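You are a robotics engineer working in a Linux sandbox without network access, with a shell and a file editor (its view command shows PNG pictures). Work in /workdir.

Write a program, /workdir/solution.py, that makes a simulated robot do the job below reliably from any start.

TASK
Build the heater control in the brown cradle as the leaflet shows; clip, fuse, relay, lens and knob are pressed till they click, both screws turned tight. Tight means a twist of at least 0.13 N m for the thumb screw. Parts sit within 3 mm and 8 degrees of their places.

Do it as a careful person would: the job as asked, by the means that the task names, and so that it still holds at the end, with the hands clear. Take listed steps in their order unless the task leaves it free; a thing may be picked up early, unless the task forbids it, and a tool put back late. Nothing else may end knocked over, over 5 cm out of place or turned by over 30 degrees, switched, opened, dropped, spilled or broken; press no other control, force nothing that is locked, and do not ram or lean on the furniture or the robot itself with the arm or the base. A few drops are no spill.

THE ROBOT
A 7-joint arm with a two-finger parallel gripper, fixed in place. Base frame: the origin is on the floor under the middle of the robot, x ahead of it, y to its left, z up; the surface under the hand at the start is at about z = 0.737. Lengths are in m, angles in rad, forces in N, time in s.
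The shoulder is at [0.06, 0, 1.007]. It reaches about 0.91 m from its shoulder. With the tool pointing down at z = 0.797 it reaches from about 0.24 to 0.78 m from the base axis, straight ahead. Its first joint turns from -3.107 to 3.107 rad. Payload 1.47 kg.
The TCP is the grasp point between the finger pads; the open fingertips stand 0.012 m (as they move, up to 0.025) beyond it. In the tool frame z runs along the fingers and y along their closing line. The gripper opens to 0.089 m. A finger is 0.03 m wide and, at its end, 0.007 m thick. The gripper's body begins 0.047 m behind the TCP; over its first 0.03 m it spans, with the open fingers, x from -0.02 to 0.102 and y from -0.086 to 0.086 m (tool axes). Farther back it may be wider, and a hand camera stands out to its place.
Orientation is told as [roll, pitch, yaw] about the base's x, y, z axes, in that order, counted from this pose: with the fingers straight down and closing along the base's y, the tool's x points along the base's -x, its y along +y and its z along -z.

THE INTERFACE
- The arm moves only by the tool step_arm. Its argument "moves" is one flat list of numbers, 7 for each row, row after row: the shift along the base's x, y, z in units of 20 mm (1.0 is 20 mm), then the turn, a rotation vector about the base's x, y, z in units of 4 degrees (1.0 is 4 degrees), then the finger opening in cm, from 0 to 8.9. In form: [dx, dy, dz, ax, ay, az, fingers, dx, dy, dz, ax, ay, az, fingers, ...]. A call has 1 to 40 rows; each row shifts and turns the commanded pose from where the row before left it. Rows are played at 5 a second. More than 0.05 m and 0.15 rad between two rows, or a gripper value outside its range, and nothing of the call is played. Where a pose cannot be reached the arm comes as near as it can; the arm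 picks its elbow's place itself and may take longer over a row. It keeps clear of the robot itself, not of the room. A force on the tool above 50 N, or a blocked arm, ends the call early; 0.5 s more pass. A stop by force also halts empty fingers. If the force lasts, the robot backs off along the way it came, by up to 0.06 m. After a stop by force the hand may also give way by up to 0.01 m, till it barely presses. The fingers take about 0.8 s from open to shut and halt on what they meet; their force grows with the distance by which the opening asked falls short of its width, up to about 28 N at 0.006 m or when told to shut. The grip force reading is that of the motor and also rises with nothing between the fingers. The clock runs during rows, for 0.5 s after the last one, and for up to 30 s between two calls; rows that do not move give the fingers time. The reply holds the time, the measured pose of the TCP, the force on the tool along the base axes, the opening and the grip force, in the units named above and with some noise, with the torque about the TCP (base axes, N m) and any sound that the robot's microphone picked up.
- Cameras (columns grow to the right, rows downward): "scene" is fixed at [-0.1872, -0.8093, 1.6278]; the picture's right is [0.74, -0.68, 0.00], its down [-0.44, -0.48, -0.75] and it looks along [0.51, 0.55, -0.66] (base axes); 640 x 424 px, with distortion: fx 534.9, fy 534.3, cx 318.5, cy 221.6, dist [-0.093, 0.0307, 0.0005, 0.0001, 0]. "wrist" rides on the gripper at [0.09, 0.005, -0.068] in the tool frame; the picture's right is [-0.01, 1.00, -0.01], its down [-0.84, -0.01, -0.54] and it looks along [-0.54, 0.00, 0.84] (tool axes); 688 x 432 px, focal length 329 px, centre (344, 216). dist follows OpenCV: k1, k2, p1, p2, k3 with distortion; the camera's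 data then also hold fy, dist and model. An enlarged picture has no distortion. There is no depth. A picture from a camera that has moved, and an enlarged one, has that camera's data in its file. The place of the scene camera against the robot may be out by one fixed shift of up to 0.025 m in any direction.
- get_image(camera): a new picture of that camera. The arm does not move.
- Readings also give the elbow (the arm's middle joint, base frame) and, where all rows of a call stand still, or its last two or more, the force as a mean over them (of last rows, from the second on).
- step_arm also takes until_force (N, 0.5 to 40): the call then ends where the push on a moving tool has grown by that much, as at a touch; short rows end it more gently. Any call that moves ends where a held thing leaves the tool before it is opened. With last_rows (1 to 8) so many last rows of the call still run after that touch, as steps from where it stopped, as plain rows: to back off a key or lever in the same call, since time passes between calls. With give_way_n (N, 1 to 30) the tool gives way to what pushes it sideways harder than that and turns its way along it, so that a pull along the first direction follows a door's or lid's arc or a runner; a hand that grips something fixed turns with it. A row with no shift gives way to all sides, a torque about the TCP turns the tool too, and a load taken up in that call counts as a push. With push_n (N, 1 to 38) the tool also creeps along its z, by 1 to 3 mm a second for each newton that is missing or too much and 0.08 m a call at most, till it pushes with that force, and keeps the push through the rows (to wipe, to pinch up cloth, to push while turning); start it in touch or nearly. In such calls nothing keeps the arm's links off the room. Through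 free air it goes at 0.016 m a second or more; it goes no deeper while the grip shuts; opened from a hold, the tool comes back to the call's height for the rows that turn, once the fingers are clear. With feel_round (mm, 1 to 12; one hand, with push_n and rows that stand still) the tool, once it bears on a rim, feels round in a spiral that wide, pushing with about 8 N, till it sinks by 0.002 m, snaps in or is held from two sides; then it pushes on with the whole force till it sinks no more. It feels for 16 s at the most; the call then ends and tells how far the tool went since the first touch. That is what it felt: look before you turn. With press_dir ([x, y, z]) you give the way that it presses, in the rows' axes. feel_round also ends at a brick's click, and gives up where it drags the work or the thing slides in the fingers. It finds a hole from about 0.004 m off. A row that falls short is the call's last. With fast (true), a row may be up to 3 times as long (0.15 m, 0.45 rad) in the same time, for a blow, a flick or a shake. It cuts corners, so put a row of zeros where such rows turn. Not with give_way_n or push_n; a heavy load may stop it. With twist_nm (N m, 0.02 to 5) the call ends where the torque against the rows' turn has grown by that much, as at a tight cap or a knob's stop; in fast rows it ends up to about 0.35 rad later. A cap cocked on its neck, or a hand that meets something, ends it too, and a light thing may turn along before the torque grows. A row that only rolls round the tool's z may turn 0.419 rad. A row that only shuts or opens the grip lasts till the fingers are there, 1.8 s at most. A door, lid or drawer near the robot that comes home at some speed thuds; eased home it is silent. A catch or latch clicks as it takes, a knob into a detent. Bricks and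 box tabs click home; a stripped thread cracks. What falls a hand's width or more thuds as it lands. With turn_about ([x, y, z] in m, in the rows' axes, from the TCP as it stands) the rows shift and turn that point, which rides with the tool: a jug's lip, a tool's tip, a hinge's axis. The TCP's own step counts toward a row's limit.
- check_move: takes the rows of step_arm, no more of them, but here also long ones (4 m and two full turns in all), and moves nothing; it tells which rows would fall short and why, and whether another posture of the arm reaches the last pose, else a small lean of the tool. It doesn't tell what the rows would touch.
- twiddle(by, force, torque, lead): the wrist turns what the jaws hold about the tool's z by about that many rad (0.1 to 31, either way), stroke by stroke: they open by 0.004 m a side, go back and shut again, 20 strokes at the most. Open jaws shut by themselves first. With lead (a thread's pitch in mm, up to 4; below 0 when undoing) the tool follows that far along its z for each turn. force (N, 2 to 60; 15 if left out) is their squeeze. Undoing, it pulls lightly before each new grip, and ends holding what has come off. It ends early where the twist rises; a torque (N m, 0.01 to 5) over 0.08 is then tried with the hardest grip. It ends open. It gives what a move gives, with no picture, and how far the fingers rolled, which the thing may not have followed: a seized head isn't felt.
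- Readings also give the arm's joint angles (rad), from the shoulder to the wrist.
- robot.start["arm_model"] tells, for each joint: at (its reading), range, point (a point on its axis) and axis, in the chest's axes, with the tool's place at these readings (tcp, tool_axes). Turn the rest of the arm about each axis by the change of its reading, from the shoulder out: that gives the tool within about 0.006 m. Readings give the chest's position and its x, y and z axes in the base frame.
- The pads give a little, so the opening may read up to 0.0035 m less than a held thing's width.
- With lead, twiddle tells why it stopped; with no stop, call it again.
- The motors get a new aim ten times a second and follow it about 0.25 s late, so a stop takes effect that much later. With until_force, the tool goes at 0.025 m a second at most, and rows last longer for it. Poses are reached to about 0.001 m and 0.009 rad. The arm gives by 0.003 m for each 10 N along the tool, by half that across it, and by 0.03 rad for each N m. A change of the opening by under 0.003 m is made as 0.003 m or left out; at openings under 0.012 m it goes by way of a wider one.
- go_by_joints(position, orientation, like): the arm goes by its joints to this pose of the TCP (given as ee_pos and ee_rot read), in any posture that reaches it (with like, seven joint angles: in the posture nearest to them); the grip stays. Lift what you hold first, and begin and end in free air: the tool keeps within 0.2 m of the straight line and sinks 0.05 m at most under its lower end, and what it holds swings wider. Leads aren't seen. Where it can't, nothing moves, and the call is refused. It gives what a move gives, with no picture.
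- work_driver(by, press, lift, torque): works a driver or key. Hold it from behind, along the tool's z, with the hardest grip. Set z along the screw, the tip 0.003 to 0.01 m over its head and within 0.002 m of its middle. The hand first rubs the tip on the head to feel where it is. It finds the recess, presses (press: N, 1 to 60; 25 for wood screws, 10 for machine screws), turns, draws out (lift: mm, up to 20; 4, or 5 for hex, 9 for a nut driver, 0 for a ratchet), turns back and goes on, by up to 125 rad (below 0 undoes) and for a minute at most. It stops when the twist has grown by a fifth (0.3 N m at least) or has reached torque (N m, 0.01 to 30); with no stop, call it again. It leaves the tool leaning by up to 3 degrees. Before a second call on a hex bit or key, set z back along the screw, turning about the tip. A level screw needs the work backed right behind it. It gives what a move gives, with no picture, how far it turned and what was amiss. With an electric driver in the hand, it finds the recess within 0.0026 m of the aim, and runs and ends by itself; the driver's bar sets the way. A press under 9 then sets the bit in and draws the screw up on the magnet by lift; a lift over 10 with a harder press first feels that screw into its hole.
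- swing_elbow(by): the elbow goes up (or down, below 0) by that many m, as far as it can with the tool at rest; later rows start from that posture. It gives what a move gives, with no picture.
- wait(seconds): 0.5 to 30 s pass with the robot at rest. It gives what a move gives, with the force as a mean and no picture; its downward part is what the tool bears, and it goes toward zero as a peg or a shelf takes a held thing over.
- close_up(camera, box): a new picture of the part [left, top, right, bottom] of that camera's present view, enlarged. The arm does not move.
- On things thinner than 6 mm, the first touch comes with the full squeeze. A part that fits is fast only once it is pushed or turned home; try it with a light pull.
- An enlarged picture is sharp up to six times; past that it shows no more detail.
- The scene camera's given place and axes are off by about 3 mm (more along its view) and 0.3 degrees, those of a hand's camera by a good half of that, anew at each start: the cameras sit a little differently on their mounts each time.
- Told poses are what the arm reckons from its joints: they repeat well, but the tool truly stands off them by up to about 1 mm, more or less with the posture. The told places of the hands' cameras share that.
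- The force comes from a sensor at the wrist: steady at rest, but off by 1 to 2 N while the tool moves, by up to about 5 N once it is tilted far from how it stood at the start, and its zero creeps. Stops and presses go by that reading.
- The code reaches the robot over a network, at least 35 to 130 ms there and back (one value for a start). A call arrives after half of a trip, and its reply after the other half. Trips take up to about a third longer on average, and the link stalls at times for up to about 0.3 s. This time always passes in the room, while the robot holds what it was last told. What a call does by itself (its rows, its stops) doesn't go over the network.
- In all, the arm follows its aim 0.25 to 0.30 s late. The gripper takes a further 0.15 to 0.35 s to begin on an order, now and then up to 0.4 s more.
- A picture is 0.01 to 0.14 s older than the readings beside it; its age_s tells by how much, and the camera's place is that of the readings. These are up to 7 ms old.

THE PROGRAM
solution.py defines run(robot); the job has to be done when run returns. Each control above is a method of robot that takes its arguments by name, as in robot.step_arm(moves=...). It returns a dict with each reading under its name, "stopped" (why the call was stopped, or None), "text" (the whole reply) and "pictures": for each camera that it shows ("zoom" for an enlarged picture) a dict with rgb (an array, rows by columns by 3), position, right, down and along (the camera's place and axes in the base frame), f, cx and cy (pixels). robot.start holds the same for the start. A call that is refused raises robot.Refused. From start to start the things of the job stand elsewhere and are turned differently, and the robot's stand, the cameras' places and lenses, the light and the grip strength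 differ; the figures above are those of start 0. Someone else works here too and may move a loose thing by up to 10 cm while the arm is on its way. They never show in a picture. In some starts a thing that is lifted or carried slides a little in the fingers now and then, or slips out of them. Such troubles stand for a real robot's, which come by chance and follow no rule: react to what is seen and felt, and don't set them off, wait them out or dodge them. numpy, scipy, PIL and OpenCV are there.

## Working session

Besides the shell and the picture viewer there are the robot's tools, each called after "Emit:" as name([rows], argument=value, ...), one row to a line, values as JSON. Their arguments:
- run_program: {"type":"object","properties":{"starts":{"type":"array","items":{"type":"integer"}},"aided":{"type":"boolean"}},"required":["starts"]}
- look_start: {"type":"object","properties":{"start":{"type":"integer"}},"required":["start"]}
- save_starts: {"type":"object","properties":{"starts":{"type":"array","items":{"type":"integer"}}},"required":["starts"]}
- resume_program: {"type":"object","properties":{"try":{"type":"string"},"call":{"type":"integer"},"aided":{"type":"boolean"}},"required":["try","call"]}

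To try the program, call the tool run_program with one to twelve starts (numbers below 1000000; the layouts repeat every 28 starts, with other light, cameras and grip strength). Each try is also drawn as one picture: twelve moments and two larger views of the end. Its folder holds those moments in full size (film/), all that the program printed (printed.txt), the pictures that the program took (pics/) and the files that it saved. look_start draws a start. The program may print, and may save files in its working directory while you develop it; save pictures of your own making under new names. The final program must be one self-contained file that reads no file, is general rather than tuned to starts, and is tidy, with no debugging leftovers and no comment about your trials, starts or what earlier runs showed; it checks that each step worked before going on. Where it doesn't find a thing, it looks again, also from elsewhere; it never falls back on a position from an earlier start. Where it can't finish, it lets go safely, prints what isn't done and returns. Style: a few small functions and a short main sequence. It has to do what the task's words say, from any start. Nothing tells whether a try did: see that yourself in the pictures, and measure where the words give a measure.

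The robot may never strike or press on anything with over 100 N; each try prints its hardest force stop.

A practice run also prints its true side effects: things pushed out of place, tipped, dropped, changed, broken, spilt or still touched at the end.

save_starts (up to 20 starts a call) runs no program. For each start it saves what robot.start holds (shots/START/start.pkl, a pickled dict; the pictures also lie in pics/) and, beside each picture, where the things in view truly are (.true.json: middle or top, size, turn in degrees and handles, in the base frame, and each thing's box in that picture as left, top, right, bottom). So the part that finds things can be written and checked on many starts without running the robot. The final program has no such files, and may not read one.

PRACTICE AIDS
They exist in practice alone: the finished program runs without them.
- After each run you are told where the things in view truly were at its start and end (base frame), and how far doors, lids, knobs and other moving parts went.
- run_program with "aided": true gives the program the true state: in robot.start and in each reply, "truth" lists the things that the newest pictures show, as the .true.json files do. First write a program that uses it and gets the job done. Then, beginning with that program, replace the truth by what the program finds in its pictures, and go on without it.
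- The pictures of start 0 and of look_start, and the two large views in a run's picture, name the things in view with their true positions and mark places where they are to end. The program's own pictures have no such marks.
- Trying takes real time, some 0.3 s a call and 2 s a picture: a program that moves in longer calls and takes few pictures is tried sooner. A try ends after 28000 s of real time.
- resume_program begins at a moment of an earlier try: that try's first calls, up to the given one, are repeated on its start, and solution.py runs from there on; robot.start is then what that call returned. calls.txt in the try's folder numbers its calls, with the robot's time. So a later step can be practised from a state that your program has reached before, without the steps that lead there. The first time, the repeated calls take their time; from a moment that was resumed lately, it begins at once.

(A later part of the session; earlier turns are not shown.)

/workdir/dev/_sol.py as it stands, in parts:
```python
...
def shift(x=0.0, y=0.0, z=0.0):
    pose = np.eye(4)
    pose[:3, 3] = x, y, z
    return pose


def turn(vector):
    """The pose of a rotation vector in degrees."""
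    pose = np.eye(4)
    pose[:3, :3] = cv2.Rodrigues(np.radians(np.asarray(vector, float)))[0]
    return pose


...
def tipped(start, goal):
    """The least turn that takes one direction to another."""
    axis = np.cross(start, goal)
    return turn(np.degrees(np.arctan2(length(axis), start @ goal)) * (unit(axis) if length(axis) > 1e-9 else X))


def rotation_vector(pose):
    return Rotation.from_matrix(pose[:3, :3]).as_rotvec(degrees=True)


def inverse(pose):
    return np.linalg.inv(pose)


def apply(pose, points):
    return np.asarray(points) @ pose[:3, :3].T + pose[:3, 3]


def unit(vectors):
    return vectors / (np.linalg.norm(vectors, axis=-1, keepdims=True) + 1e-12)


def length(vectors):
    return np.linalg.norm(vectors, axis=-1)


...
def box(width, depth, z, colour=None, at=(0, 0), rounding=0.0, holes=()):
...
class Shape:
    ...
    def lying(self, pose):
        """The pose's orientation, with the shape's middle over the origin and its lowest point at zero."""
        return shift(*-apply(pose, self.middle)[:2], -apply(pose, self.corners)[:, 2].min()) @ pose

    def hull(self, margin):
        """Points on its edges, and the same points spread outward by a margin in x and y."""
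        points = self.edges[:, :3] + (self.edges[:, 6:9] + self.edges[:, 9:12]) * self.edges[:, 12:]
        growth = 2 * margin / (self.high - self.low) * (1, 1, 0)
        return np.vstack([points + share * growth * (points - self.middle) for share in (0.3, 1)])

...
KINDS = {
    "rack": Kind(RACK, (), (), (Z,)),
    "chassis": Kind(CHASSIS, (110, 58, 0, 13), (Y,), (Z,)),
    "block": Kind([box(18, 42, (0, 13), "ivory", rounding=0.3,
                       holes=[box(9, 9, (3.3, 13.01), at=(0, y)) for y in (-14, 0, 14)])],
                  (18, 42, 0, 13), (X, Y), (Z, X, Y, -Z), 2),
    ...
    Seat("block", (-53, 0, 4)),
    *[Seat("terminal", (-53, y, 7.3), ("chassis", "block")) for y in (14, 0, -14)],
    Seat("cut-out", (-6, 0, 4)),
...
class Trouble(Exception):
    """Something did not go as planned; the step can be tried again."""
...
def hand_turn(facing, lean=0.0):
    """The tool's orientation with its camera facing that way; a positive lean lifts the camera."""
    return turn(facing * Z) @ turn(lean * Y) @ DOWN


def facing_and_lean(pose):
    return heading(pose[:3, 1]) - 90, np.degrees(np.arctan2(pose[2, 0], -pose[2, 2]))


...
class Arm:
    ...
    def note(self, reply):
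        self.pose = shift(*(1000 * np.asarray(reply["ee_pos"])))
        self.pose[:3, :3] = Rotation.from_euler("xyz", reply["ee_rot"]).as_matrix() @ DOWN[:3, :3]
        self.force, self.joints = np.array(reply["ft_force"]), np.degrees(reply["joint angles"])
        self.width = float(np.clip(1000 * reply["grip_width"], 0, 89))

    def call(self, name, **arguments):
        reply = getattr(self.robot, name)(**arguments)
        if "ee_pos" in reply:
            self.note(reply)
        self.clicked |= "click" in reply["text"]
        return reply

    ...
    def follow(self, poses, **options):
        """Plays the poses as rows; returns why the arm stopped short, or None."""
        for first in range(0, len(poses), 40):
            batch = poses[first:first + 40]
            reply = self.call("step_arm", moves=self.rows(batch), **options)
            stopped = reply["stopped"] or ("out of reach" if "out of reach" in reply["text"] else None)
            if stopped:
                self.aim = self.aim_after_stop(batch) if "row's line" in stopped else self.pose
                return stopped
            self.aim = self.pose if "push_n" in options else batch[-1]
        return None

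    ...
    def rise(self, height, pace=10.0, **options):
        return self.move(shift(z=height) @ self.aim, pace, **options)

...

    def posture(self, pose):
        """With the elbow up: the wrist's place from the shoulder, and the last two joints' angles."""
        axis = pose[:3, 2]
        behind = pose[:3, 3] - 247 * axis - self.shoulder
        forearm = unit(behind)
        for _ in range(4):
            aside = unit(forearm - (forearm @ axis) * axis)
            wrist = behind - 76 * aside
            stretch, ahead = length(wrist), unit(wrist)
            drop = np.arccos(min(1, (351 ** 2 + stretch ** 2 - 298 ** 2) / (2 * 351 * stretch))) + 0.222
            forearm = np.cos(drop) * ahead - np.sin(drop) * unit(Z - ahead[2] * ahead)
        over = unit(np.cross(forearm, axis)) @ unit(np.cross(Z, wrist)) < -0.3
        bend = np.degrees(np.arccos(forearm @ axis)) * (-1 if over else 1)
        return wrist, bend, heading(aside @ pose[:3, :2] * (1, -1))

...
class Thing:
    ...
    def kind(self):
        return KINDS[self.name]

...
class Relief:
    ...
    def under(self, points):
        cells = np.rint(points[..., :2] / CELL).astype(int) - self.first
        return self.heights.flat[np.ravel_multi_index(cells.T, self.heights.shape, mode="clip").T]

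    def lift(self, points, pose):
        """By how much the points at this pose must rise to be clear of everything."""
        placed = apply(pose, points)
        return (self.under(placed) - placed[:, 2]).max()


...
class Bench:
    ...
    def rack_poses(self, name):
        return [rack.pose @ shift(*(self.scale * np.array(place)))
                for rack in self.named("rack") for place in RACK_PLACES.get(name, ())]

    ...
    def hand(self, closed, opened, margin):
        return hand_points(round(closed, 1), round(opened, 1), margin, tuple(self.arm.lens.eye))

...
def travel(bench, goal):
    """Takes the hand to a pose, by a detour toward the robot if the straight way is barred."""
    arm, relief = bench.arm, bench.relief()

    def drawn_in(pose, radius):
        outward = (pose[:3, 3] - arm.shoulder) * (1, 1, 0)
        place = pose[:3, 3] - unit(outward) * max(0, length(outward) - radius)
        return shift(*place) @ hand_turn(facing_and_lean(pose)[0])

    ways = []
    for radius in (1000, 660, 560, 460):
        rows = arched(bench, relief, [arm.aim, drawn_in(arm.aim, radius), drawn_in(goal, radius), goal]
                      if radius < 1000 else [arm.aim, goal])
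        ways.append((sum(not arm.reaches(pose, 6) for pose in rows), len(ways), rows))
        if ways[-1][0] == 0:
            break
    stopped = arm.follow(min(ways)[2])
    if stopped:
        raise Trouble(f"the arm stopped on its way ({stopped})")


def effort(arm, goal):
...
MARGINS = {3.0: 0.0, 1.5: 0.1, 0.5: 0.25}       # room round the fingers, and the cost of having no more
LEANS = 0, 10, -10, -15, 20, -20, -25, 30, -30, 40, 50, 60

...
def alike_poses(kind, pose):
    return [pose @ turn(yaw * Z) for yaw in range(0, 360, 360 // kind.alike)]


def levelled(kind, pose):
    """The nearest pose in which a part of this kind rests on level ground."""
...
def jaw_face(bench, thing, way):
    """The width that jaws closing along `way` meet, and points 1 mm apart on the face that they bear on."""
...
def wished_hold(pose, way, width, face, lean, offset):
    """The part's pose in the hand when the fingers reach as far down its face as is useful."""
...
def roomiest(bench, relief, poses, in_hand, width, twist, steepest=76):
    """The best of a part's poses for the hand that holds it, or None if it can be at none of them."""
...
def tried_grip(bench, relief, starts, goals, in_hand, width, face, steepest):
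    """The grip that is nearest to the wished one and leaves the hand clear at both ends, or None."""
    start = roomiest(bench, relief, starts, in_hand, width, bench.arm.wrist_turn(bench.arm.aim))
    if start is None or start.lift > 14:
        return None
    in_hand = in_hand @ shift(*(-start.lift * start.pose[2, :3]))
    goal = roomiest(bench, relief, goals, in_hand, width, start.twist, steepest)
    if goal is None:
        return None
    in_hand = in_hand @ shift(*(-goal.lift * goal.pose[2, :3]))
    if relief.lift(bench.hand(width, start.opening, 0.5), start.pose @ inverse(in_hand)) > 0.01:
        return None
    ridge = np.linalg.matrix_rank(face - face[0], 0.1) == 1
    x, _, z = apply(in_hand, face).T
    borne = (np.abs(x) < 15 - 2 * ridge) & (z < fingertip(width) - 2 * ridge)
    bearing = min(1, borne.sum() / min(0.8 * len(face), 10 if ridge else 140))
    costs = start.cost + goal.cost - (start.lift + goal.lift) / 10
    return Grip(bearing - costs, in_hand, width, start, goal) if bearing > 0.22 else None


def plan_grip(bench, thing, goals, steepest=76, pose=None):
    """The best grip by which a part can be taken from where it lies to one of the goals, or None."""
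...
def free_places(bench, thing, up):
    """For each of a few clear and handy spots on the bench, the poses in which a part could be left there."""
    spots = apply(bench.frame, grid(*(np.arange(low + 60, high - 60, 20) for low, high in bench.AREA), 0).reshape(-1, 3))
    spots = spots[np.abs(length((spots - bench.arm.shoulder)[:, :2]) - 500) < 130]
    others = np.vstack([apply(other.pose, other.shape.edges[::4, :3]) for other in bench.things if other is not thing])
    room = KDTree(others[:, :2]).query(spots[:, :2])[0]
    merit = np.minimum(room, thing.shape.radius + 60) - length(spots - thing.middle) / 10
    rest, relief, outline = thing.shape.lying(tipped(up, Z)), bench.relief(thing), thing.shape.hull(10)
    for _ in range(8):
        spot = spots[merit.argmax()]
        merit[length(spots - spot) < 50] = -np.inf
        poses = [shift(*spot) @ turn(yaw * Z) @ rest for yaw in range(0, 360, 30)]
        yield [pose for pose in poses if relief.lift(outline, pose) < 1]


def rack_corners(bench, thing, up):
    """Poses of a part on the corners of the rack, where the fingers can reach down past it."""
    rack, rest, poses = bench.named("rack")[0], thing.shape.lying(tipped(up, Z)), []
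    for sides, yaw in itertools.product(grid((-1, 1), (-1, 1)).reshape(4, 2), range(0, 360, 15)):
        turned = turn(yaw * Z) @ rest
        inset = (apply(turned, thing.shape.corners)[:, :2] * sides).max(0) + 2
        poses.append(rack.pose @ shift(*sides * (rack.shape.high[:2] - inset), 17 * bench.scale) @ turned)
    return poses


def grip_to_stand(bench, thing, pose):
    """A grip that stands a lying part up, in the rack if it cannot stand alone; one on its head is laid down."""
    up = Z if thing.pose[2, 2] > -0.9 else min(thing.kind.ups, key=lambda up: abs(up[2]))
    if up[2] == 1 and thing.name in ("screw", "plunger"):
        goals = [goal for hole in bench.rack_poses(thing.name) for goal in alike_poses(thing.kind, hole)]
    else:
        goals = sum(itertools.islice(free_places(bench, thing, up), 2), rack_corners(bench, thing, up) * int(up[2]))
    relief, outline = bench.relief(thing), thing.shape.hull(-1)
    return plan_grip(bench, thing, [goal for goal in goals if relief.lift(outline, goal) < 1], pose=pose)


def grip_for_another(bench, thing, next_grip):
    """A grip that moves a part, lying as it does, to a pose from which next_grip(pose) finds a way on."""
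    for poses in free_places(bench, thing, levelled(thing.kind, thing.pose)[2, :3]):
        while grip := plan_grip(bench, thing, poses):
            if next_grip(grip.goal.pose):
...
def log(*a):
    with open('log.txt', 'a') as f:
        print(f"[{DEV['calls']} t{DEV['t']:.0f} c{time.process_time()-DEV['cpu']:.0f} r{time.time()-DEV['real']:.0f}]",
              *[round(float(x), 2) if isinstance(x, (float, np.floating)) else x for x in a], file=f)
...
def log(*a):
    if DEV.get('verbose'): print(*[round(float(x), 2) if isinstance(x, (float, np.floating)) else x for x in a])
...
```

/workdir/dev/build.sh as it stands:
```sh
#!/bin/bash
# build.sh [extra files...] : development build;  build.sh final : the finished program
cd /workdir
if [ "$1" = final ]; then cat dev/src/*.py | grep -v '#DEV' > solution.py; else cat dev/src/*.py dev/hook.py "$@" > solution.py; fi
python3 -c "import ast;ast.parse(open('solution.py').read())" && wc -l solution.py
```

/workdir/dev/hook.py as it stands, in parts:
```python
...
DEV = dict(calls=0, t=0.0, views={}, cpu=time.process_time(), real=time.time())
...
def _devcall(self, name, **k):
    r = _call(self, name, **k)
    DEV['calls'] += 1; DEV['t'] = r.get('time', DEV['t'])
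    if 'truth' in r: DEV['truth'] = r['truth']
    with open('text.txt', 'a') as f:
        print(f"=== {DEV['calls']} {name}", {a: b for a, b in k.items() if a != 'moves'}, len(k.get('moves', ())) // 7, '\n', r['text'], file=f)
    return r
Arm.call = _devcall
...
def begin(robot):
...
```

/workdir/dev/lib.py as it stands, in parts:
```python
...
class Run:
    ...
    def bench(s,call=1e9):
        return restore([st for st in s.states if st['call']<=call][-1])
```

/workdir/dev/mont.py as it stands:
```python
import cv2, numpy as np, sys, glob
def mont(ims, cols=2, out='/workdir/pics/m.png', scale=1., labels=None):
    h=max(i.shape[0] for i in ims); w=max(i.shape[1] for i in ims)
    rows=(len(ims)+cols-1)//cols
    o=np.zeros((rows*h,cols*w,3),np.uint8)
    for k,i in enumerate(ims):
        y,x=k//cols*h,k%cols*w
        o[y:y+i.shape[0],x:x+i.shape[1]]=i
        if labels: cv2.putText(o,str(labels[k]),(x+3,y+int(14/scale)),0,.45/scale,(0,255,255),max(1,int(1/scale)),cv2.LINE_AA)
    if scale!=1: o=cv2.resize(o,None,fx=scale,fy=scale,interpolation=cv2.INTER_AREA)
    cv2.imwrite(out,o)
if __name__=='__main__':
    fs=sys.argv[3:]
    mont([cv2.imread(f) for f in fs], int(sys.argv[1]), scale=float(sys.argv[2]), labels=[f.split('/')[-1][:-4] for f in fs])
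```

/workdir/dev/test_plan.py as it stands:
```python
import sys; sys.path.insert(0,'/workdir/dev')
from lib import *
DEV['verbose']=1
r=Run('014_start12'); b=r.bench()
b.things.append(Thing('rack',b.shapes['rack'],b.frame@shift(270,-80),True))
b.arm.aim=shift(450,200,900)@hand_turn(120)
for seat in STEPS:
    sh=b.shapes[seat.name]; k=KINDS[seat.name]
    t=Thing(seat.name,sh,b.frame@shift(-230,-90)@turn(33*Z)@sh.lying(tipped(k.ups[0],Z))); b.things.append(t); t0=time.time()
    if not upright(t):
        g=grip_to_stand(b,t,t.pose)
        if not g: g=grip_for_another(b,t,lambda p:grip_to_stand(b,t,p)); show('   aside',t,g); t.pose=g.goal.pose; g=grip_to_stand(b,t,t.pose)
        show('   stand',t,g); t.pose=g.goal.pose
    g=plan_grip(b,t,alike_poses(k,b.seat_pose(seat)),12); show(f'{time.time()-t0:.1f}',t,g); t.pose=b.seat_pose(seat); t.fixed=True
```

View /workdir/runs/015_start0/film.png

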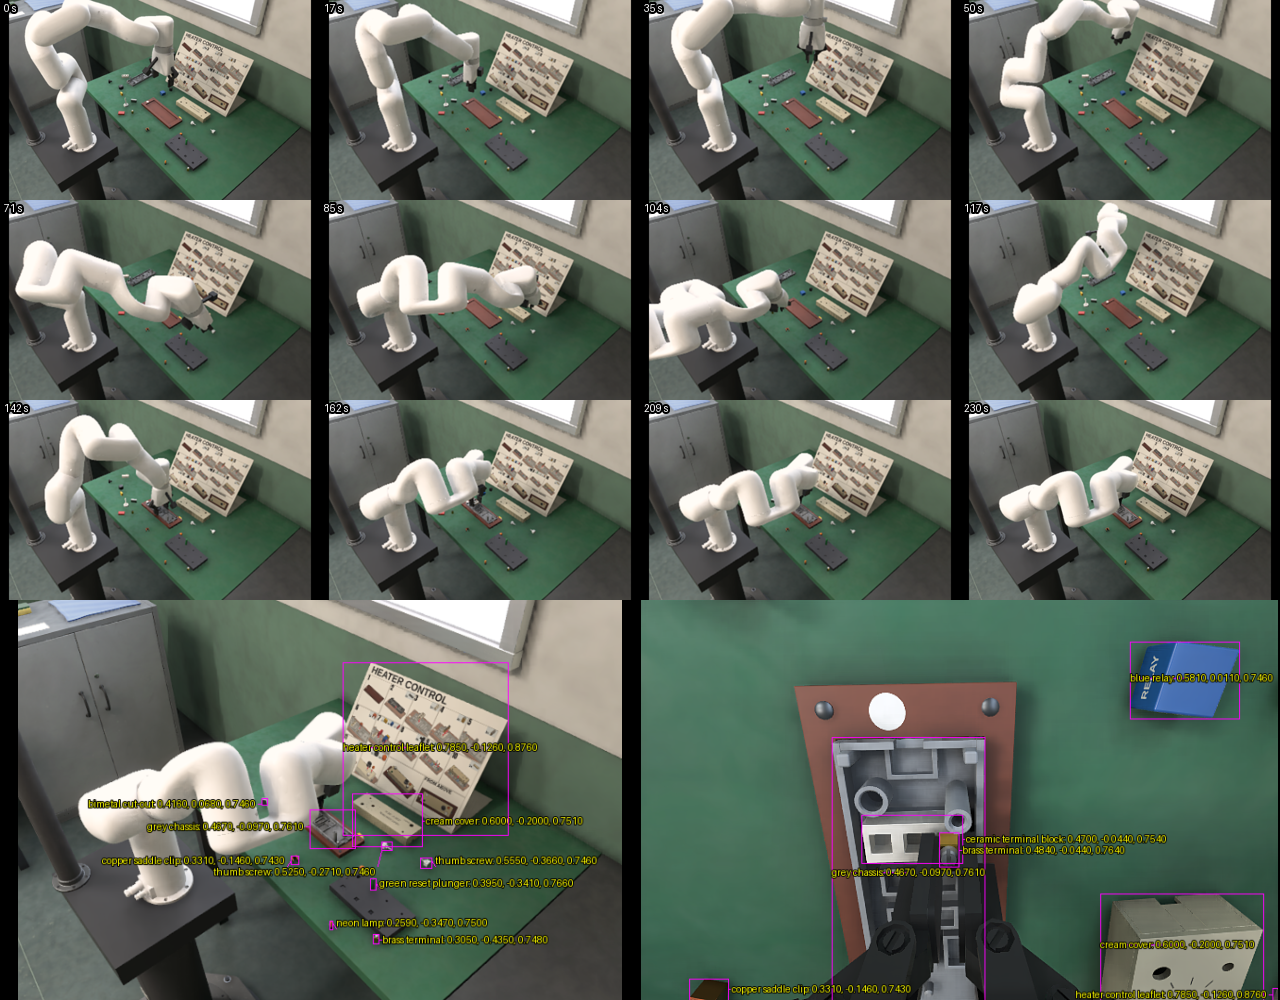

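```bash
cd /workdir && awk '/^=== /{h=$0} /ee_pos/{p=$0} /joint angles/{j=$0} /^elbow/{print substr(h,5,40), p, j, $0} /went since|stopped/{print "     ", substr($0,1,90)}' runs/015_start0/text.txt | grep -v close_up | grep -v get_image | awk 'NR%3==0 || NR>62' | cut -c1-190 | sed 's/step_arm//; s/joint angles//; s/ee_pos//'
```

```text
5  {} 13  : [0.4692, -0.0263, 0.8711] : [-0.63, -0.068, 0.564, 2.403, 0.051, 0.798, 2.053] elbow: [0.0962, 0.008, 1.3019]
11  {} 6  : [0.4599, -0.1671, 0.8715] : [-0.534, 0.012, 0.138, 2.323, 0.0, 0.805, -2.105] elbow: [0.111, -0.0221, 1.2991]
17  {} 2  : [0.4603, -0.1663, 0.8718] : [-0.447, 0.016, 0.054, 2.318, 0.0, 0.812, 2.091] elbow: [0.1131, -0.022, 1.2988]
23  {} 6  : [0.4596, -0.1661, 1.1054] : [-0.438, -0.147, 0.038, 1.803, 0.009, 1.487, 2.086] elbow: [0.069, -0.0019, 1.3051]
31  {} 12  : [0.4345, 0.1988, 0.9702] : [1.197, -0.471, -0.826, 2.475, 0.101, 0.73, -1.08] elbow: [0.0589, -0.1081, 1.2839]
48  {} 12  : [0.6259, -0.4484, 0.9698] : [1.785, -0.855, -2.176, 1.286, -0.45, 0.901, -0.522] elbow: [0.154, -0.2262, 1.177]
54  {} 10  : [0.5759, -0.1349, 0.89] : [1.482, -0.712, -1.773, 2.166, -0.461, 0.606, -0.78] elbow: [0.0932, -0.203, 1.2221]
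61  {} 12  : [0.3752, 0.2616, 0.8899] : [1.874, -0.808, -1.386, 2.555, -0.553, 0.656, -0.829] elbow: [0.171, -0.1811, 1.2161]
68  {} 10  : [0.2874, -0.3029, 0.8901] : [0.283, -1.161, -1.382, 2.525, -0.817, 0.984, -0.834] elbow: [-0.18, -0.1231, 1.133]
75  {} 20  : [0.5927, 0.2145, 0.7904] : [2.794, -0.801, -2.258, 1.751, -0.745, 0.956, 0.798] elbow: [0.2941, -0.041, 1.1871]
79  {} 2  : [0.5927, 0.2141, 0.7643] : [2.813, -0.848, -2.292, 1.752, -0.789, 0.916, 0.819] elbow: [0.302, -0.0411, 1.1749]
84  {} 3  : [0.4653, -0.0981, 0.7792] : [2.162, -0.246, -2.426, 2.436, -0.318, 0.539, 1.625] elbow: [0.15, -0.0719, 1.2818]
87  {} 3  : [0.4663, -0.0982, 0.7784] : [2.161, -0.25, -2.424, 2.436, -0.33, 0.532, 1.639] elbow: [0.15, -0.073, 1.2808]
      stopped in row 7: the force on the tool changed by as much as was asked; the commanded pos
93  {} 16  : [0.5064, 0.3082, 0.8394] : [2.882, -0.593, -2.101, 1.991, -0.951, 0.929, 1.648] elbow: [0.2509, -0.004, 1.235]
98  {'until_force': 4} 3  : [0.5243, 0.2903, 0.7703] : [2.763, -0.981, -2.012, 1.845, -1.038, 1.054, 0.314] elbow: [0.3149, -0.05, 1.1509]
101  {} 14  : [0.4692, -0.0519, 0.7944] : [1.593, -0.901, -1.684, 2.36, -1.115, 1.042, -0.866] elbow: [0.1169, -0.2321, 1.1852]
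106  {} 3  : [0.4695, -0.0517, 0.7879] : [1.607, -0.908, -1.707, 2.354, -1.122, 1.033, -0.866] elbow: [0.121, -0.2331, 1.1821]
109  {'until_force': 3} 6  : [0.4686, -0.0523, 0.7842] : [1.604, -0.909, -1.719, 2.361, -1.133, 1.016, -0.857] elbow: [0.12, -0.234, 1.1811]
      the tool went since the first touch: [0.0011, -0.0006, -0.0004]
114  {} 9  : [0.3405, -0.0204, 0.8289] : [0.82, -1.045, -1.274, 2.882, -1.002, 0.922, -0.562] elbow: [-0.071, -0.214, 1.1669]
116  {} 11  : [0.3604, -0.0098, 0.7964] : [1.229, -1.056, -1.494, 2.686, -1.07, 1.08, -1.279] elbow: [0.0239, -0.256, 1.155]
118  {} 2  : [0.3611, -0.0093, 0.7856] : [1.253, -1.045, -1.541, 2.686, -1.101, 1.051, -1.269] elbow: [0.031, -0.2562, 1.155]
119  {'until_force': 4} 4  : [0.3606, -0.0096, 0.7707] : [1.281, -1.035, -1.606, 2.686, -1.148, 1.011, -1.251] elbow: [0.0382, -0.2571, 1.1549]
120  {} 2  : [0.3605, -0.0096, 0.7706] : [1.281, -1.035, -1.606, 2.686, -1.148, 1.011, -1.251] elbow: [0.0382, -0.2571, 1.1549]
121  {} 4  : [0.3608, -0.0091, 0.7913] : [1.239, -1.04, -1.515, 2.688, -1.079, 1.056, -1.271] elbow: [0.0281, -0.255, 1.158]
122  {} 8  : [0.4853, -0.0587, 0.8005] : [1.548, -0.993, -1.702, 2.292, -1.007, 1.007, -1.014] elbow: [0.1061, -0.25, 1.1611]
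125  {} 3  : [0.4863, -0.0598, 0.7936] : [1.555, -1.007, -1.724, 2.288, -1.021, 0.995, -1.033] elbow: [0.1082, -0.2531, 1.1571]
126  {} 3  : [0.4838, -0.0586, 0.7952] : [1.55, -0.997, -1.714, 2.299, -1.025, 0.998, -1.03] elbow: [0.1069, -0.2509, 1.1601]
127  {} 3  : [0.4837, -0.0585, 0.7962] : [1.55, -1.012, -1.705, 2.295, -1.033, 1.014, -1.033] elbow: [0.107, -0.2532, 1.1561]
128  {} 3  : [0.4834, -0.0582, 0.795] : [1.552, -1.014, -1.71, 2.292, -1.028, 1.016, -1.03] elbow: [0.107, -0.2532, 1.1561]
129  {} 3  : [0.4835, -0.0579, 0.7962] : [1.548, -1.011, -1.705, 2.297, -1.033, 1.012, -1.031] elbow: [0.1061, -0.2531, 1.1568]
130  {'until_force': 3} 8  : [0.484, -0.0576, 0.7867] : [1.566, -1.016, -1.737, 2.297, -1.052, 0.995, -1.026] elbow: [0.1099, -0.2541, 1.1541]
      stopped in row 7: the force on the tool changed by as much as was asked; the commanded pos
131  {'push_n': 10, 'feel_round' : [0.4829, -0.0569, 0.7848] : [1.548, -1.012, -1.745, 2.313, -1.052, 0.956, -1.016] elbow: [0.106, -0.2539, 1.1539]
      the tool went since the first touch: [-0.0008, 0.001, -0.0016]
```

```bash
cd /workdir && python3 - <<'E'
import re
p='dev/hook.py'; s=open(p).read()
s=s.replace("""len(k.get('moves', ())) // 7, '\\n', r['text'], file=f)""","""len(k.get('moves', ())) // 7, '\\n', r['text'], file=f)""")
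open(p,'w').write(s)
E
cat > dev/x.py <<'E'
RESUME=('015_start0',113)
def run(robot):
    b=begin(robot); a=b.arm
    a.rise(60,30)
    for i in range(3):
        r=a.call('swing_elbow',by=0.3); print(r['text'][-330:] if i==0 else '', r['time'], r['elbow'], r['joint angles'], (a.pose-a.aim)[:3,3])
    for goal in [shift(360,-10,800)@hand_turn(-69,10), shift(485,-58,820)@hand_turn(-94,10), shift(300,-400,800)@hand_turn(30,0),shift(600,200,800)@hand_turn(-90,0),shift(485,-58,820)@hand_turn(86,0)]:
        travel(b,goal); print('T', DEV['t'], np.radians(a.joints), (a.pose-a.aim)[:3,3])
        r=a.call('swing_elbow',by=0.3); print(r['time'], r['elbow'], r['joint angles'], (a.pose-a.aim)[:3,3], r['stopped'])
E
dev/build.sh dev/x.py
```

```text
1740 solution.py
```

Emit:
resume_program(try="015_start0", call=113)

```text
start 0: the program ran to its end; ended at 228 s after 14 calls; force stops 0; side effects: none; picture: runs/016_start0/film.png
truly, at the start (base frame, m): grey chassis middle [0.594, 0.215, 0.755], turned 2.0 degrees; ceramic terminal block middle [0.528, 0.296, 0.743], turned 50.0 degrees; brass terminal middle [0.305, -0.435, 0.748], turned -151.0 degrees; brass terminal middle [0.354, 0.001, 0.748], turned 111.0 degrees; brass terminal middle [0.509, -0.196, 0.741], turned 174.0 degrees; bimetal cut-out middle [0.416, 0.068, 0.746], turned -142.0 degrees; yellow capacitor middle [0.404, 0.164, 0.746], turned -98.0 degrees; cord grommet middle [0.426, 0.311, 0.746], turned -35.0 degrees; cord grommet middle [0.643, 0.006, 0.746], turned 21.0 degrees; neon lamp middle [0.259, -0.347, 0.75], turned -47.0 degrees; white cam spindle middle [0.367, 0.075, 0.763], turned -58.0 degrees; green reset plunger middle [0.395, -0.341, 0.766], turned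 -94.0 degrees; cream cover middle [0.6, -0.2, 0.751], turned 90.0 degrees; copper saddle clip middle [0.331, -0.146, 0.743], turned 158.0 degrees; red fuse carrier middle [0.31, 0.038, 0.742], turned -134.0 degrees; blue relay middle [0.581, 0.011, 0.746], turned -11.0 degrees
truly, at the end (base frame, m): grey chassis middle [0.467, -0.099, 0.761], turned -94.0 degrees; ceramic terminal block middle [0.471, -0.045, 0.754], turned 87.0 degrees; brass terminal middle [0.305, -0.435, 0.748], turned -151.0 degrees; brass terminal middle [0.354, 0.001, 0.748], turned 111.0 degrees; bimetal cut-out middle [0.416, 0.068, 0.746], turned -142.0 degrees; yellow capacitor middle [0.404, 0.164, 0.746], turned -98.0 degrees; cord grommet middle [0.426, 0.311, 0.746], turned -35.0 degrees; cord grommet middle [0.643, 0.006, 0.746], turned 21.0 degrees; neon lamp middle [0.259, -0.347, 0.75], turned -47.0 degrees; white cam spindle middle [0.367, 0.075, 0.763], turned -58.0 degrees; green reset plunger middle [0.395, -0.341, 0.766], turned -94.0 degrees; cream cover middle [0.6, -0.2, 0.751], turned 90.0 degrees; copper saddle clip middle [0.331, -0.146, 0.743], turned 158.0 degrees; red fuse carrier middle [0.31, 0.038, 0.742], turned -134.0 degrees; blue relay middle [0.581, 0.011, 0.746], turned -11.0 degrees; thumb screw middle [0.555, -0.366, 0.746], turned 88.0 degrees
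wrist_torque: [0.07, 0.01, -0.01]
grip_width: 0.0509
finger_force: 0.1
joint angles: [1.407, -0.168, -1.538, 2.388, -0.208, 0.777, -1.496]
elbow: [0.1042, -0.055, 1.2959]
out of reach, approached as far as the arm can: row 1
chest position: [0.0001, -0.0001, 1.0069]
chest axes: [[1.0, 0.0, 0.0], [0.0, 1.0, 0.0], [0.0, 0.0, 1.0]] 193.4 [0.1042, -0.055, 1.2959] [1.407, -0.168, -1.538, 2.388, -0.208, 0.777, -1.496] [ 2.4  -1.5  -2.48]
 194.3 [0.1042, -0.055, 1.2959] [1.407, -0.169, -1.538, 2.388, -0.209, 0.777, -1.494] [ 2.3  -1.2  -2.48]
 195.2 [0.1042, -0.055, 1.2959] [1.407, -0.169, -1.538, 2.388, -0.209, 0.777, -1.494] [ 2.3  -1.2  -2.48]
T 197.6 [ 1.06 -0.45 -1.3   2.75 -0.46  0.67 -1.73] [ 2.6 -0.6 -2.4]
199.0 [0.0621, -0.0389, 1.302] [0.555, -0.199, -0.703, 2.768, 0.054, 0.613, -2.1] [ 2.6 -0.7 -2.5] None
T 201.2 [ 0.54  0.19 -0.74  2.34  0.46  0.73 -2.04] [ 2.1 -1.1 -2.8]
202.2 [0.1582, 0.0171, 1.288] [0.536, 0.187, -0.738, 2.344, 0.461, 0.731, -2.042] [ 2.1 -0.8 -2.9] None
T 210.0 [ 0.07  0.61 -1.13  2.19  0.77  0.83  1.07] [ 1.8 -1.3 -2.2]
211.3 [0.1811, -0.0771, 1.2682] [-0.326, 0.354, -0.702, 2.227, 0.351, 0.674, 1.351] [ 1.8 -1.3 -2.1] None
T 219.3 [ 0.19  0.57  0.18  1.77 -0.13  0.8  -1.13] [ 2.1 -0.4 -2.5]
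220.2 [0.2561, 0.048, 1.2261] [0.194, 0.571, 0.178, 1.777, -0.126, 0.801, -1.129] [ 2.1 -0.6 -2.5] None
T 226.6 [ 0.29  0.13 -0.42  2.38  0.08  0.65  1.46] [ 2.   0.  -2.1]
227.5 [0.1481, 0.0041, 1.2909] [0.293, 0.131, -0.424, 2.377, 0.079, 0.646, 1.459] [ 2.1  0.1 -2.1] None
```

```bash
cd /workdir && cat > dev/x.py <<'E'
RESUME=('015_start0',113)
def run(robot):
    b=begin(robot); a=b.arm
    a.rise(60,30); a.call('swing_elbow',by=0.3); a.aim=a.pose
    for goal in [shift(360,-10,800)@hand_turn(-69,10), shift(485,-58,820)@hand_turn(-94,0)]:
        travel(b,goal); a.call('swing_elbow',by=0.3)
    rng=np.random.default_rng(0)
    def err(g): return np.r_[(a.pose@shift(z=30)-g@shift(z=30))[:3,3], rotation_vector(a.pose@inverse(g))]
    for name,pre in dict(v3=[shift(z=3),shift(z=1.5)], v8=[shift(z=8),shift(z=4)], d=[shift(2,2,7),shift(z=4)], hold=[shift(z=8),shift(z=4),shift(),shift(),shift(),shift()]).items():
        log(name, np.radians(a.joints)); es=[]
        for i in range(7):
            g=shift(*rng.normal(0,.4,2))@goal
            a.follow([p@g for p in pre]+[g]); e=err(g)
            a.rise(-6,3,until_force=5); e2=err(shift(z=-6)@g); log(e,e2[:3]); es.append(np.r_[e,e2[:3]])
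        log('std',np.std(es,0))
E
dev/build.sh dev/x.py
```

```text
1746 solution.py
```

Emit:
resume_program(try="015_start0", call=113)

```text
start 0: the program ran to its end; ended at 273 s after 62 calls; force stops 0; side effects: none; picture: runs/017_start0/film.png
truly, at the start (base frame, m): grey chassis middle [0.594, 0.215, 0.755], turned 2.0 degrees; ceramic terminal block middle [0.528, 0.296, 0.743], turned 50.0 degrees; brass terminal middle [0.305, -0.435, 0.748], turned -151.0 degrees; brass terminal middle [0.354, 0.001, 0.748], turned 111.0 degrees; brass terminal middle [0.509, -0.196, 0.741], turned 174.0 degrees; bimetal cut-out middle [0.416, 0.068, 0.746], turned -142.0 degrees; yellow capacitor middle [0.404, 0.164, 0.746], turned -98.0 degrees; cord grommet middle [0.426, 0.311, 0.746], turned -35.0 degrees; cord grommet middle [0.643, 0.006, 0.746], turned 21.0 degrees; neon lamp middle [0.259, -0.347, 0.75], turned -47.0 degrees; white cam spindle middle [0.367, 0.075, 0.763], turned -58.0 degrees; green reset plunger middle [0.395, -0.341, 0.766], turned -94.0 degrees; cream cover middle [0.6, -0.2, 0.751], turned 90.0 degrees; copper saddle clip middle [0.331, -0.146, 0.743], turned 158.0 degrees; red fuse carrier middle [0.31, 0.038, 0.742], turned -134.0 degrees; blue relay middle [0.581, 0.011, 0.746], turned -11.0 degrees
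truly, at the end (base frame, m): grey chassis middle [0.467, -0.099, 0.761], turned -94.0 degrees; ceramic terminal block middle [0.471, -0.045, 0.754], turned 87.0 degrees; brass terminal middle [0.305, -0.435, 0.748], turned -151.0 degrees; brass terminal middle [0.354, 0.001, 0.748], turned 111.0 degrees; brass terminal middle [0.509, -0.196, 0.741], turned 174.0 degrees; bimetal cut-out middle [0.416, 0.068, 0.746], turned -142.0 degrees; yellow capacitor middle [0.404, 0.164, 0.746], turned -98.0 degrees; cord grommet middle [0.426, 0.311, 0.746], turned -35.0 degrees; cord grommet middle [0.643, 0.006, 0.746], turned 21.0 degrees; neon lamp middle [0.259, -0.347, 0.75], turned -47.0 degrees; white cam spindle middle [0.367, 0.075, 0.763], turned -58.0 degrees; green reset plunger middle [0.395, -0.341, 0.766], turned -94.0 degrees; cream cover middle [0.6, -0.2, 0.751], turned 90.0 degrees; copper saddle clip middle [0.331, -0.146, 0.743], turned 158.0 degrees; red fuse carrier middle [0.31, 0.038, 0.742], turned -134.0 degrees; blue relay middle [0.581, 0.011, 0.746], turned -11.0 degrees
```

```bash
cd /workdir && cut -d']' -f2- runs/017_start0/log.txt
```

```text
 SAVE resumed
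 v3 [ 0.61  0.14 -0.74  2.38  0.16  0.66 -1.76]
 [-0.25  0.55 -0.9   0.    0.    0.21] [ 0.15  0.55 -0.2 ]
 [-0.16  0.36  0.1   0.    0.    0.21] [-0.26  0.46 -0.1 ]
 [ 0.51  0.16 -0.4   0.    0.    0.21] [ 0.21  0.36 -0.1 ]
 [-0.62  0.42  0.3   0.    0.    0.21] [-0.32  0.22 -0.1 ]
 [-0.42  0.51 -0.1   0.    0.    0.21] [-0.32  0.31 -0.3 ]
 [-0.25 -0.22 -0.1   0.    0.    0.21] [-0.25 -0.02  0.2 ]
 [ 0.03  0.29 -0.2   0.    0.    0.21] [-0.27  0.89 -0.2 ]
 std [0.34 0.24 0.36 0.   0.   0.   0.21 0.26 0.15]
 v8 [ 0.58  0.16 -0.71  2.39  0.17  0.64 -1.77]
 [-0.2   0.19  0.2   0.    0.    0.21] [-0.2   0.39 -0.1 ]
 [-0.18  0.23  0.4   0.    0.    0.21] [-0.08  0.53  0.3 ]
 [-0.56  0.18 -0.3   0.    0.    0.21] [-0.66 -0.02 -0.3 ]
 [0.05 0.45 0.4  0.   0.   0.21] [-0.15 -0.05 -0.2 ]
 [-0.43 -0.04 -0.5   0.    0.    0.21] [-0.73 -0.14 -0.2 ]
 [-0.36  0.26 -0.5   0.    0.    0.21] [-0.26  0.26 -0.3 ]
 [-0.3   0.13  0.4   0.11 -0.01  0.09] [-0.2   0.17 -0.3 ]
 std [0.18 0.14 0.4  0.04 0.   0.04 0.24 0.23 0.2 ]
 d [ 0.55  0.16 -0.68  2.39  0.17  0.64 -1.77]
 [0.28 0.41 0.2  0.   0.   0.21] [-0.42  0.61  0.  ]
 [-0.49  0.34 -0.3   0.11 -0.01  0.21] [-0.36  0.69 -0.4 ]
 [-0.03  0.74 -0.3   0.11 -0.01  0.21] [-0.54  0.38 -0.4 ]
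 [-0.18  0.42 -0.4   0.11 -0.01  0.21] [-0.39  0.06 -0.5 ]
 [-0.34  0.35 -0.2   0.    0.    0.21] [-0.34  0.15 -0.1 ]
 [-0.11  0.   -0.4   0.    0.    0.21] [-0.41  0.1  -0.3 ]
 [-0.1  -0.51 -0.4   0.    0.    0.09] [ 0.    0.19 -0.6 ]
 std [0.23 0.37 0.2  0.06 0.   0.04 0.16 0.23 0.2 ]
 hold [ 0.58  0.16 -0.71  2.39  0.18  0.64 -1.77]
 [-0.94  0.19 -0.2   0.    0.    0.21] [-0.84  0.19  0.  ]
 [-0.31  0.13 -0.4   0.    0.    0.21] [-0.21  0.33 -0.2 ]
 [-0.28  0.22  0.2   0.    0.    0.21] [0.12 0.12 0.1 ]
 [-0.22  0.07  0.    0.    0.    0.21] [-0.32  0.27 -0.3 ]
 [-0.24  0.08 -0.1   0.    0.    0.21] [-0.44 -0.22 -0.3 ]
 [-0.6  -0.06 -0.1   0.    0.    0.21] [-0.39  0.1  -0.3 ]
 [-0.78 -0.06 -0.3   0.    0.    0.21] [-0.68  0.24  0.2 ]
 std [0.27 0.1  0.18 0.   0.   0.   0.29 0.17 0.2 ]
```

```bash
cd /workdir && cat > dev/ed.py <<'E'
def sub(f, *pairs):
    p=f'/workdir/dev/src/{f}.py' if '/' not in f else f; s=open(p).read()
    for a,b in zip(pairs[::2],pairs[1::2]):
        assert s.count(a)==1, (f,s.count(a),a)
        s=s.replace(a,b)
    open(p,'w').write(s)
def redef(f, name, new):
    """replace a top-level def (or delete with new='')"""
    import re
    p=f'/workdir/dev/src/{f}.py'; s=open(p).read()
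    m=re.search(r'^def '+name+r'\(.*?(?=\n\n\n|\Z)', s, re.S|re.M); assert m,name
    end=m.end(); tail=s[end:]
    if new: s=s[:m.start()]+new.strip('\n')+(tail or '\n')
    else: s=s[:m.start()]+tail[3:] if tail else s[:m.start()].rstrip('\n')+'\n'
    open(p,'w').write(s)
E
cd dev && python3 - <<'E'
from ed import *
sub('b_kit','box(9, 9, (3.3, 13.01)','box(9, 9, (6.5, 13.01)','(-53, y, 7.3)','(-53, y, 10.5)')
redef('d_arm','between','''
def blend(start, goal, share):
    return shift(*(share * (goal - start)[:3, 3])) @ start @ turn(share * rotation_vector(inverse(start) @ goal))


def between(start, goal, pace=30.0):
    """Rows along the straight way from one pose to another, at most `pace` mm apart."""
    count = int(max(length((goal - start)[:3, 3]) / pace, length(rotation_vector(inverse(start) @ goal)) / 8)) + 1
    return [blend(start, goal, row / count) for row in range(1, count + 1)]
''')
sub('d_arm','''            self.aim = self.pose if "push_n" in options else batch[-1]
''','''            self.aim = blend(batch[-1], self.pose, np.clip(length((batch[-1] - self.pose)[:3, 3]) - 0.5, 0.4, 1))
''','''        self.force, self.joints = np.array(reply["ft_force"]), np.degrees(reply["joint angles"])
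''','''        self.force, self.elbow = np.array(reply["ft_force"]), 1000 * np.array(reply["elbow"])
        self.joints = np.array(reply["joint angles"])  #DEV
''','''    def posture(self, pose):''','''    def raise_elbow(self):
        if abs((self.elbow - self.shoulder) @ unit(np.cross(Z, self.posture(self.pose)[0]))) > 70:
            self.call("swing_elbow", by=0.3)

    def posture(self, pose):''')
sub('e_bench','''        raise Trouble(f"the arm stopped on its way ({stopped})")
''','''        raise Trouble(f"the arm stopped on its way ({stopped})")
    arm.raise_elbow()
''')
redef('h_grip','rack_corners','')
redef('h_grip','grip_to_stand','''
def grip_to_stand(bench, thing, pose):
    """A grip that tips a lying part so far that it settles on its foot, or stands it in the rack if it has
    no foot to speak of. A part that is on its head is laid down first."""
    up, shape = levelled(thing.kind, pose)[2, :3], thing.shape
    if up[2] < -0.9:
        goals = sum(itertools.islice(free_places(bench, thing, min(thing.kind.ups, key=lambda up: abs(up[2]))), 3), [])
    elif thing.name in ("screw", "plunger"):
        goals = [shift(z=4) @ goal for hole in bench.rack_poses(thing.name) for goal in alike_poses(thing.kind, hole)]
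    else:
        slope = (shape.solids[0].corners @ up).max() / shape.high[2]
        goals = sum(itertools.islice(free_places(bench, thing, unit(Z + min(slope, 0.35) * up)), 3), [])
    relief, outline = bench.relief(thing), shape.hull(-1)
    return plan_grip(bench, thing, [goal for goal in goals if relief.lift(outline, goal) < 1], pose=pose)
''')
sub('h_grip','LEANS = 0, 10, -10, -15,','LEANS = 0, -5, 10, -10, -15,','if bearing > 0.22 else None','if bearing > 0.14 else None')
E
python3 test_plan.py
```

```text
0.2 chassis merit 0.91 w 54.4 mid [-0.  -0.  11.7] | f/l [-196.    0.] lift 0.7 gap 8 tw 76 | f/l [-229.    0.] lift 5.6 gap 8 tw 84
0.5 block merit 0.19 w 39.4 mid [-6.   0.  27.6] | f/l [-196.    0.] lift 0.7 gap 8 tw 75 | f/l [-229.    0.] lift 8.4 gap 8 tw 88
0.3 terminal merit 0.46 w 7.5 mid [-6.   0.  22.6] | f/l [-196.    0.] lift 0.0 gap 8 tw 75 | f/l [-229.    0.] lift 5.1 gap 8 tw 88
0.3 terminal merit 0.38 w 7.5 mid [ 9.   0.  22.6] | f/l [-196.    0.] lift 0.0 gap 8 tw 77 | f/l [-139.    0.] lift 5.1 gap 8 tw -1
0.3 terminal merit 0.37 w 7.5 mid [ 9.   0.  22.6] | f/l [-196.    0.] lift 0.0 gap 8 tw 77 | f/l [-139.    0.] lift 5.1 gap 8 tw -1
0.1 cut-out merit 0.87 w 8.2 mid [-0.1 -0.  24.2] | f/l [-106.   -5.] lift 0.0 gap 8 tw -12 | f/l [-139.   -5.] lift 4.3 gap 8 tw -5
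   aside clip NONETraceback (most recent call last):
  File "/workdir/dev/test_plan.py", line 12, in <module>
    if not g: g=grip_for_another(b,t,lambda p:grip_to_stand(b,t,p)); show('   aside',t,g); t.pose=g.goal.pose; g=grip_to_stand(b,t,t.pose)
                                                                                                  ^^^^^^
AttributeError: 'NoneType' object has no attribute 'goal'
```

```bash
cd /workdir/dev && cat > t1.py <<'E'
from lib import *
DEV['verbose']=1
r=Run('014_start12'); b=r.bench()
b.things.append(Thing('rack',b.shapes['rack'],b.frame@shift(270,-80),True))
b.arm.aim=shift(450,200,900)@hand_turn(120)
sh=b.shapes['clip']; k=KINDS['clip']
t=Thing('clip',sh,b.frame@shift(-230,-90)@turn(33*Z)@sh.lying(tipped(k.ups[0],Z))); b.things.append(t)
up=t.pose[2,:3]; print(up, b.scale)
goals=sum(itertools.islice(free_places(b,t,unit(Z+.35*up)),3),[]); print(len(goals))
relief=b.relief(t); print([round(relief.lift(sh.hull(-1),g),2) for g in goals[:3]])
for way in (X,-X):
  w,face=jaw_face(b,t,way)
  for lean in (-5,-10,-15):
    for off in (-9,0,9):
      ih=wished_hold(t.pose,way,w,face,lean,off)
      s=roomiest(b,relief,[t.pose],ih,w,0)
      if not s: print(way,lean,off,'nostart'); continue
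      ih=ih@shift(*(-s.lift*s.pose[2,:3]))
      g=roomiest(b,relief,goals,ih,w,0)
      print(way,lean,off,round(s.lift,1),np.round(facing_and_lean(goals[0]@inverse(ih))[1]), g and round(g.lift,1),end=' ')
      if g:
        P=b.hand(w,g.opening,.5); T=g.pose@inverse(ih); print(P[apply(T,P)[:,2].argmin()],end='')
      print()
E
python3 t1.py
```

```text
[0. 1. 0.] 0.9372566568009923
0
[]Traceback (most recent call last):
  File "/workdir/dev/t1.py", line 20, in <module>
    print(way,lean,off,round(s.lift,1),np.round(facing_and_lean(goals[0]@inverse(ih))[1]), g and round(g.lift,1),end=' ')
                                                                ~~~~~^^^
IndexError: list index out of range
```

```bash
cd /workdir/dev && python3 - <<'E'
from ed import *
sub('h_grip','if relief.lift(outline, pose) < 1]\n\n','if relief.under(apply(pose, outline)).max() < bench.level + 1]\n\n')
E
python3 t1.py; python3 test_plan.py | tail -n +7
```

```text
[0. 1. 0.] 0.9372566568009923
36
[np.float64(-0.1), np.float64(-0.1), np.float64(-0.1)]
[1. 0. 0.] -5 -9 1.0 -76.0 None 
[1. 0. 0.] -5 0 1.0 -76.0 None 
[1. 0. 0.] -5 9 1.0 -76.0 None 
[1. 0. 0.] -10 -9 1.3 -81.0 None 
[1. 0. 0.] -10 0 1.3 -81.0 None 
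[1. 0. 0.] -10 9 1.3 -81.0 None 
[1. 0. 0.] -15 -9 1.5 -86.0 None 
[1. 0. 0.] -15 0 1.5 -86.0 None 
[1. 0. 0.] -15 9 1.5 -86.0 None 
[-1. -0. -0.] -5 -9 nostart
[-1. -0. -0.] -5 0 nostart
[-1. -0. -0.] -5 9 nostart
[-1. -0. -0.] -10 -9 nostart
[-1. -0. -0.] -10 0 nostart
[-1. -0. -0.] -10 9 nostart
[-1. -0. -0.] -15 -9 nostart
[-1. -0. -0.] -15 0 nostart
[-1. -0. -0.] -15 9 nostart
   aside clip merit 0.83 w 12.5 mid [-0.   0.  20.8] | f/l [-106.    0.] lift 0.8 gap 8 tw -14 | f/l [-60.  -0.] lift 0.0 gap 8 tw -59
   stand clip merit 0.31 w 12.5 mid [-10.1   0.   23.6] | f/l [-240.   -5.] lift 1.0 gap 8 tw 111 | f/l [-210.   66.] lift 1.0 gap 8 tw 141
3.9 clip merit 0.90 w 12.5 mid [-0.   0.  19.4] | f/l [-210.    0.] lift 0.0 gap 8 tw 93 | f/l [-139.    0.] lift 0.8 gap 8 tw -6
0.0 capacitor merit 0.86 w 7.5 mid [-3.   0.  25.9] | f/l [-196.    0.] lift 0.0 gap 8 tw 76 | f/l [-229.    0.] lift 5.6 gap 8 tw 82
   stand relay merit 0.64 w 22.5 mid [-3.7 -0.  23.5] | f/l [-16. -15.] lift 1.4 gap 8 tw -77 | f/l [-30.  56.] lift 0.2 gap 8 tw -142
1.0 relay merit 0.39 w 16.9 mid [ 0.  -0.  33.6] | f/l [-120.    0.] lift 0.0 gap 8 tw -5 | f/l [-139.   -0.] lift 10.7 gap 8 tw -8
   stand fuse merit 0.00 w 30.0 mid [-6.5  0.  25.7] | f/l [-16. -10.] lift 1.2 gap 8 tw -85 | f/l [ 0. 67.] lift 0.6 gap 8 tw -144
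1.5 fuse merit 0.61 w 9.4 mid [ 0.4 -0.  30.1] | f/l [-90.  -5.] lift 0.0 gap 8 tw -26 | f/l [-139.   -5.] lift 8.8 gap 3 tw -3
0.4 grommet merit 0.05 w 15.0 mid [-3.8 -0.  25.6] | f/l [-196.    0.] lift 0.0 gap 8 tw 76 | f/l [-49.   0.] lift 5.6 gap 3 tw -87
0.1 grommet merit 0.80 w 19.7 mid [-6.  -0.  23.5] | f/l [-106.    0.] lift 0.0 gap 8 tw -14 | f/l [-139.    0.] lift 3.4 gap 8 tw -14
0.2 plunger merit 0.85 w 7.8 mid [ 6.   0.  27.8] | f/l [-216.    0.] lift 0.0 gap 8 tw 97 | f/l [-229.    0.] lift 0.0 gap 8 tw 91
0.0 spindle merit 0.95 w 5.6 mid [ 0.   0.  33.6] | f/l [-216.    0.] lift 0.0 gap 8 tw 96 | f/l [-249.    0.] lift 0.0 gap 8 tw 99
0.6 lamp merit 0.74 w 6.8 mid [ 6.   0.  23.6] | f/l [-216.    0.] lift 0.0 gap 8 tw 97 | f/l [-269.    0.] lift 0.0 gap 5 tw 118
0.0 cover merit 0.93 w 54.4 mid [-0.   0.  21.2] | f/l [-196.    0.] lift 0.0 gap 8 tw 76 | f/l [-229.    0.] lift 0.0 gap 8 tw 84
   aside screw NONETraceback (most recent call last):
  File "/workdir/dev/test_plan.py", line 12, in <module>
    if not g: g=grip_for_another(b,t,lambda p:grip_to_stand(b,t,p)); show('   aside',t,g); t.pose=g.goal.pose; g=grip_to_stand(b,t,t.pose)
                                                                                                  ^^^^^^
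AttributeError: 'NoneType' object has no attribute 'goal'
```

```bash
cd /workdir/dev && cat > t1.py <<'E'
from lib import *
DEV['verbose']=1
r=Run('014_start12'); b=r.bench()
b.things.append(Thing('rack',b.shapes['rack'],b.frame@shift(270,-80),True))
b.arm.aim=shift(450,200,900)@hand_turn(120)
sh=b.shapes['screw']; k=KINDS['screw']
t=Thing('screw',sh,b.frame@shift(-230,-90)@turn(33*Z)@sh.lying(tipped(k.ups[0],Z))); b.things.append(t)
up=t.pose[2,:3]; print(up, b.scale, b.rack_poses('screw')[0][:3,3])
goals=[shift(z=4) @ goal for hole in b.rack_poses(t.name) for goal in alike_poses(t.kind, hole)]
relief=b.relief(t); print([round(relief.lift(sh.hull(-1),g),2) for g in goals[:3]])
for way in (Y,-Y):
  w,face=jaw_face(b,t,way)
  for lean in (-15,-20,-25):
    for off in (-9,0,9):
      ih=wished_hold(t.pose,way,w,face,lean,off)
      if facing_and_lean(goals[0]@inverse(ih))[1]<0: continue
      s=roomiest(b,relief,[t.pose],ih,w,0)
      if not s: print(way,lean,off,'nostart'); continue
      ih=ih@shift(*(-s.lift*s.pose[2,:3]))
      g=roomiest(b,relief,goals,ih,w,0)
      print(way,lean,off,round(s.lift,1),np.round(facing_and_lean(goals[0]@inverse(ih))[1]), g and round(g.lift,1),apply(ih,face[[0,-1]])[:,::2].ravel(),end=' ')
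      if g:
        P=b.hand(w,g.opening,.5); T=g.pose@inverse(ih); print(P[apply(T,P)[:,2].argmin()],end='')
      print()
E
python3 t1.py
```

```text
[1. 0. 0.] 0.9372566568009923 [681.74  68.98 746.57]
[np.float64(-4.0), np.float64(-4.0), np.float64(-4.0)]
[0. 1. 0.] -15 -9 0 75.0 0 [ -4.48  27.26 -12.45  29.4 ] [-60.   0. -79.]
[0. 1. 0.] -15 0 0 75.0 1.5 [ 4.21 24.93 -3.76 27.07] [-60.   0. -79.]
[0. 1. 0.] -15 9 0 75.0 10.5 [12.91 22.6   4.94 24.74] [-60.   0. -79.]
[0. 1. 0.] -20 -9 0 70.0 0 [ -3.85  28.82 -11.6   31.64] [-60.   0. -79.]
[0. 1. 0.] -20 0 0 70.0 1.2 [ 4.6  25.74 -3.15 28.56] [-60.   0. -79.]
[0. 1. 0.] -20 9 0 70.0 10.2 [13.06 22.66  5.31 25.48] [-60.   0. -79.]
[0. 1. 0.] -25 -9 0 65.0 0 [ -3.01  30.23 -10.48  33.72] [-15.5    7.05  25.65]
[0. 1. 0.] -25 0 0 65.0 0.7 [ 5.15 26.43 -2.33 29.92] [-15.5    7.05  25.65]
[0. 1. 0.] -25 9 0 65.0 9.7 [13.31 22.63  5.83 26.11] [-15.5    7.05  25.65]
```

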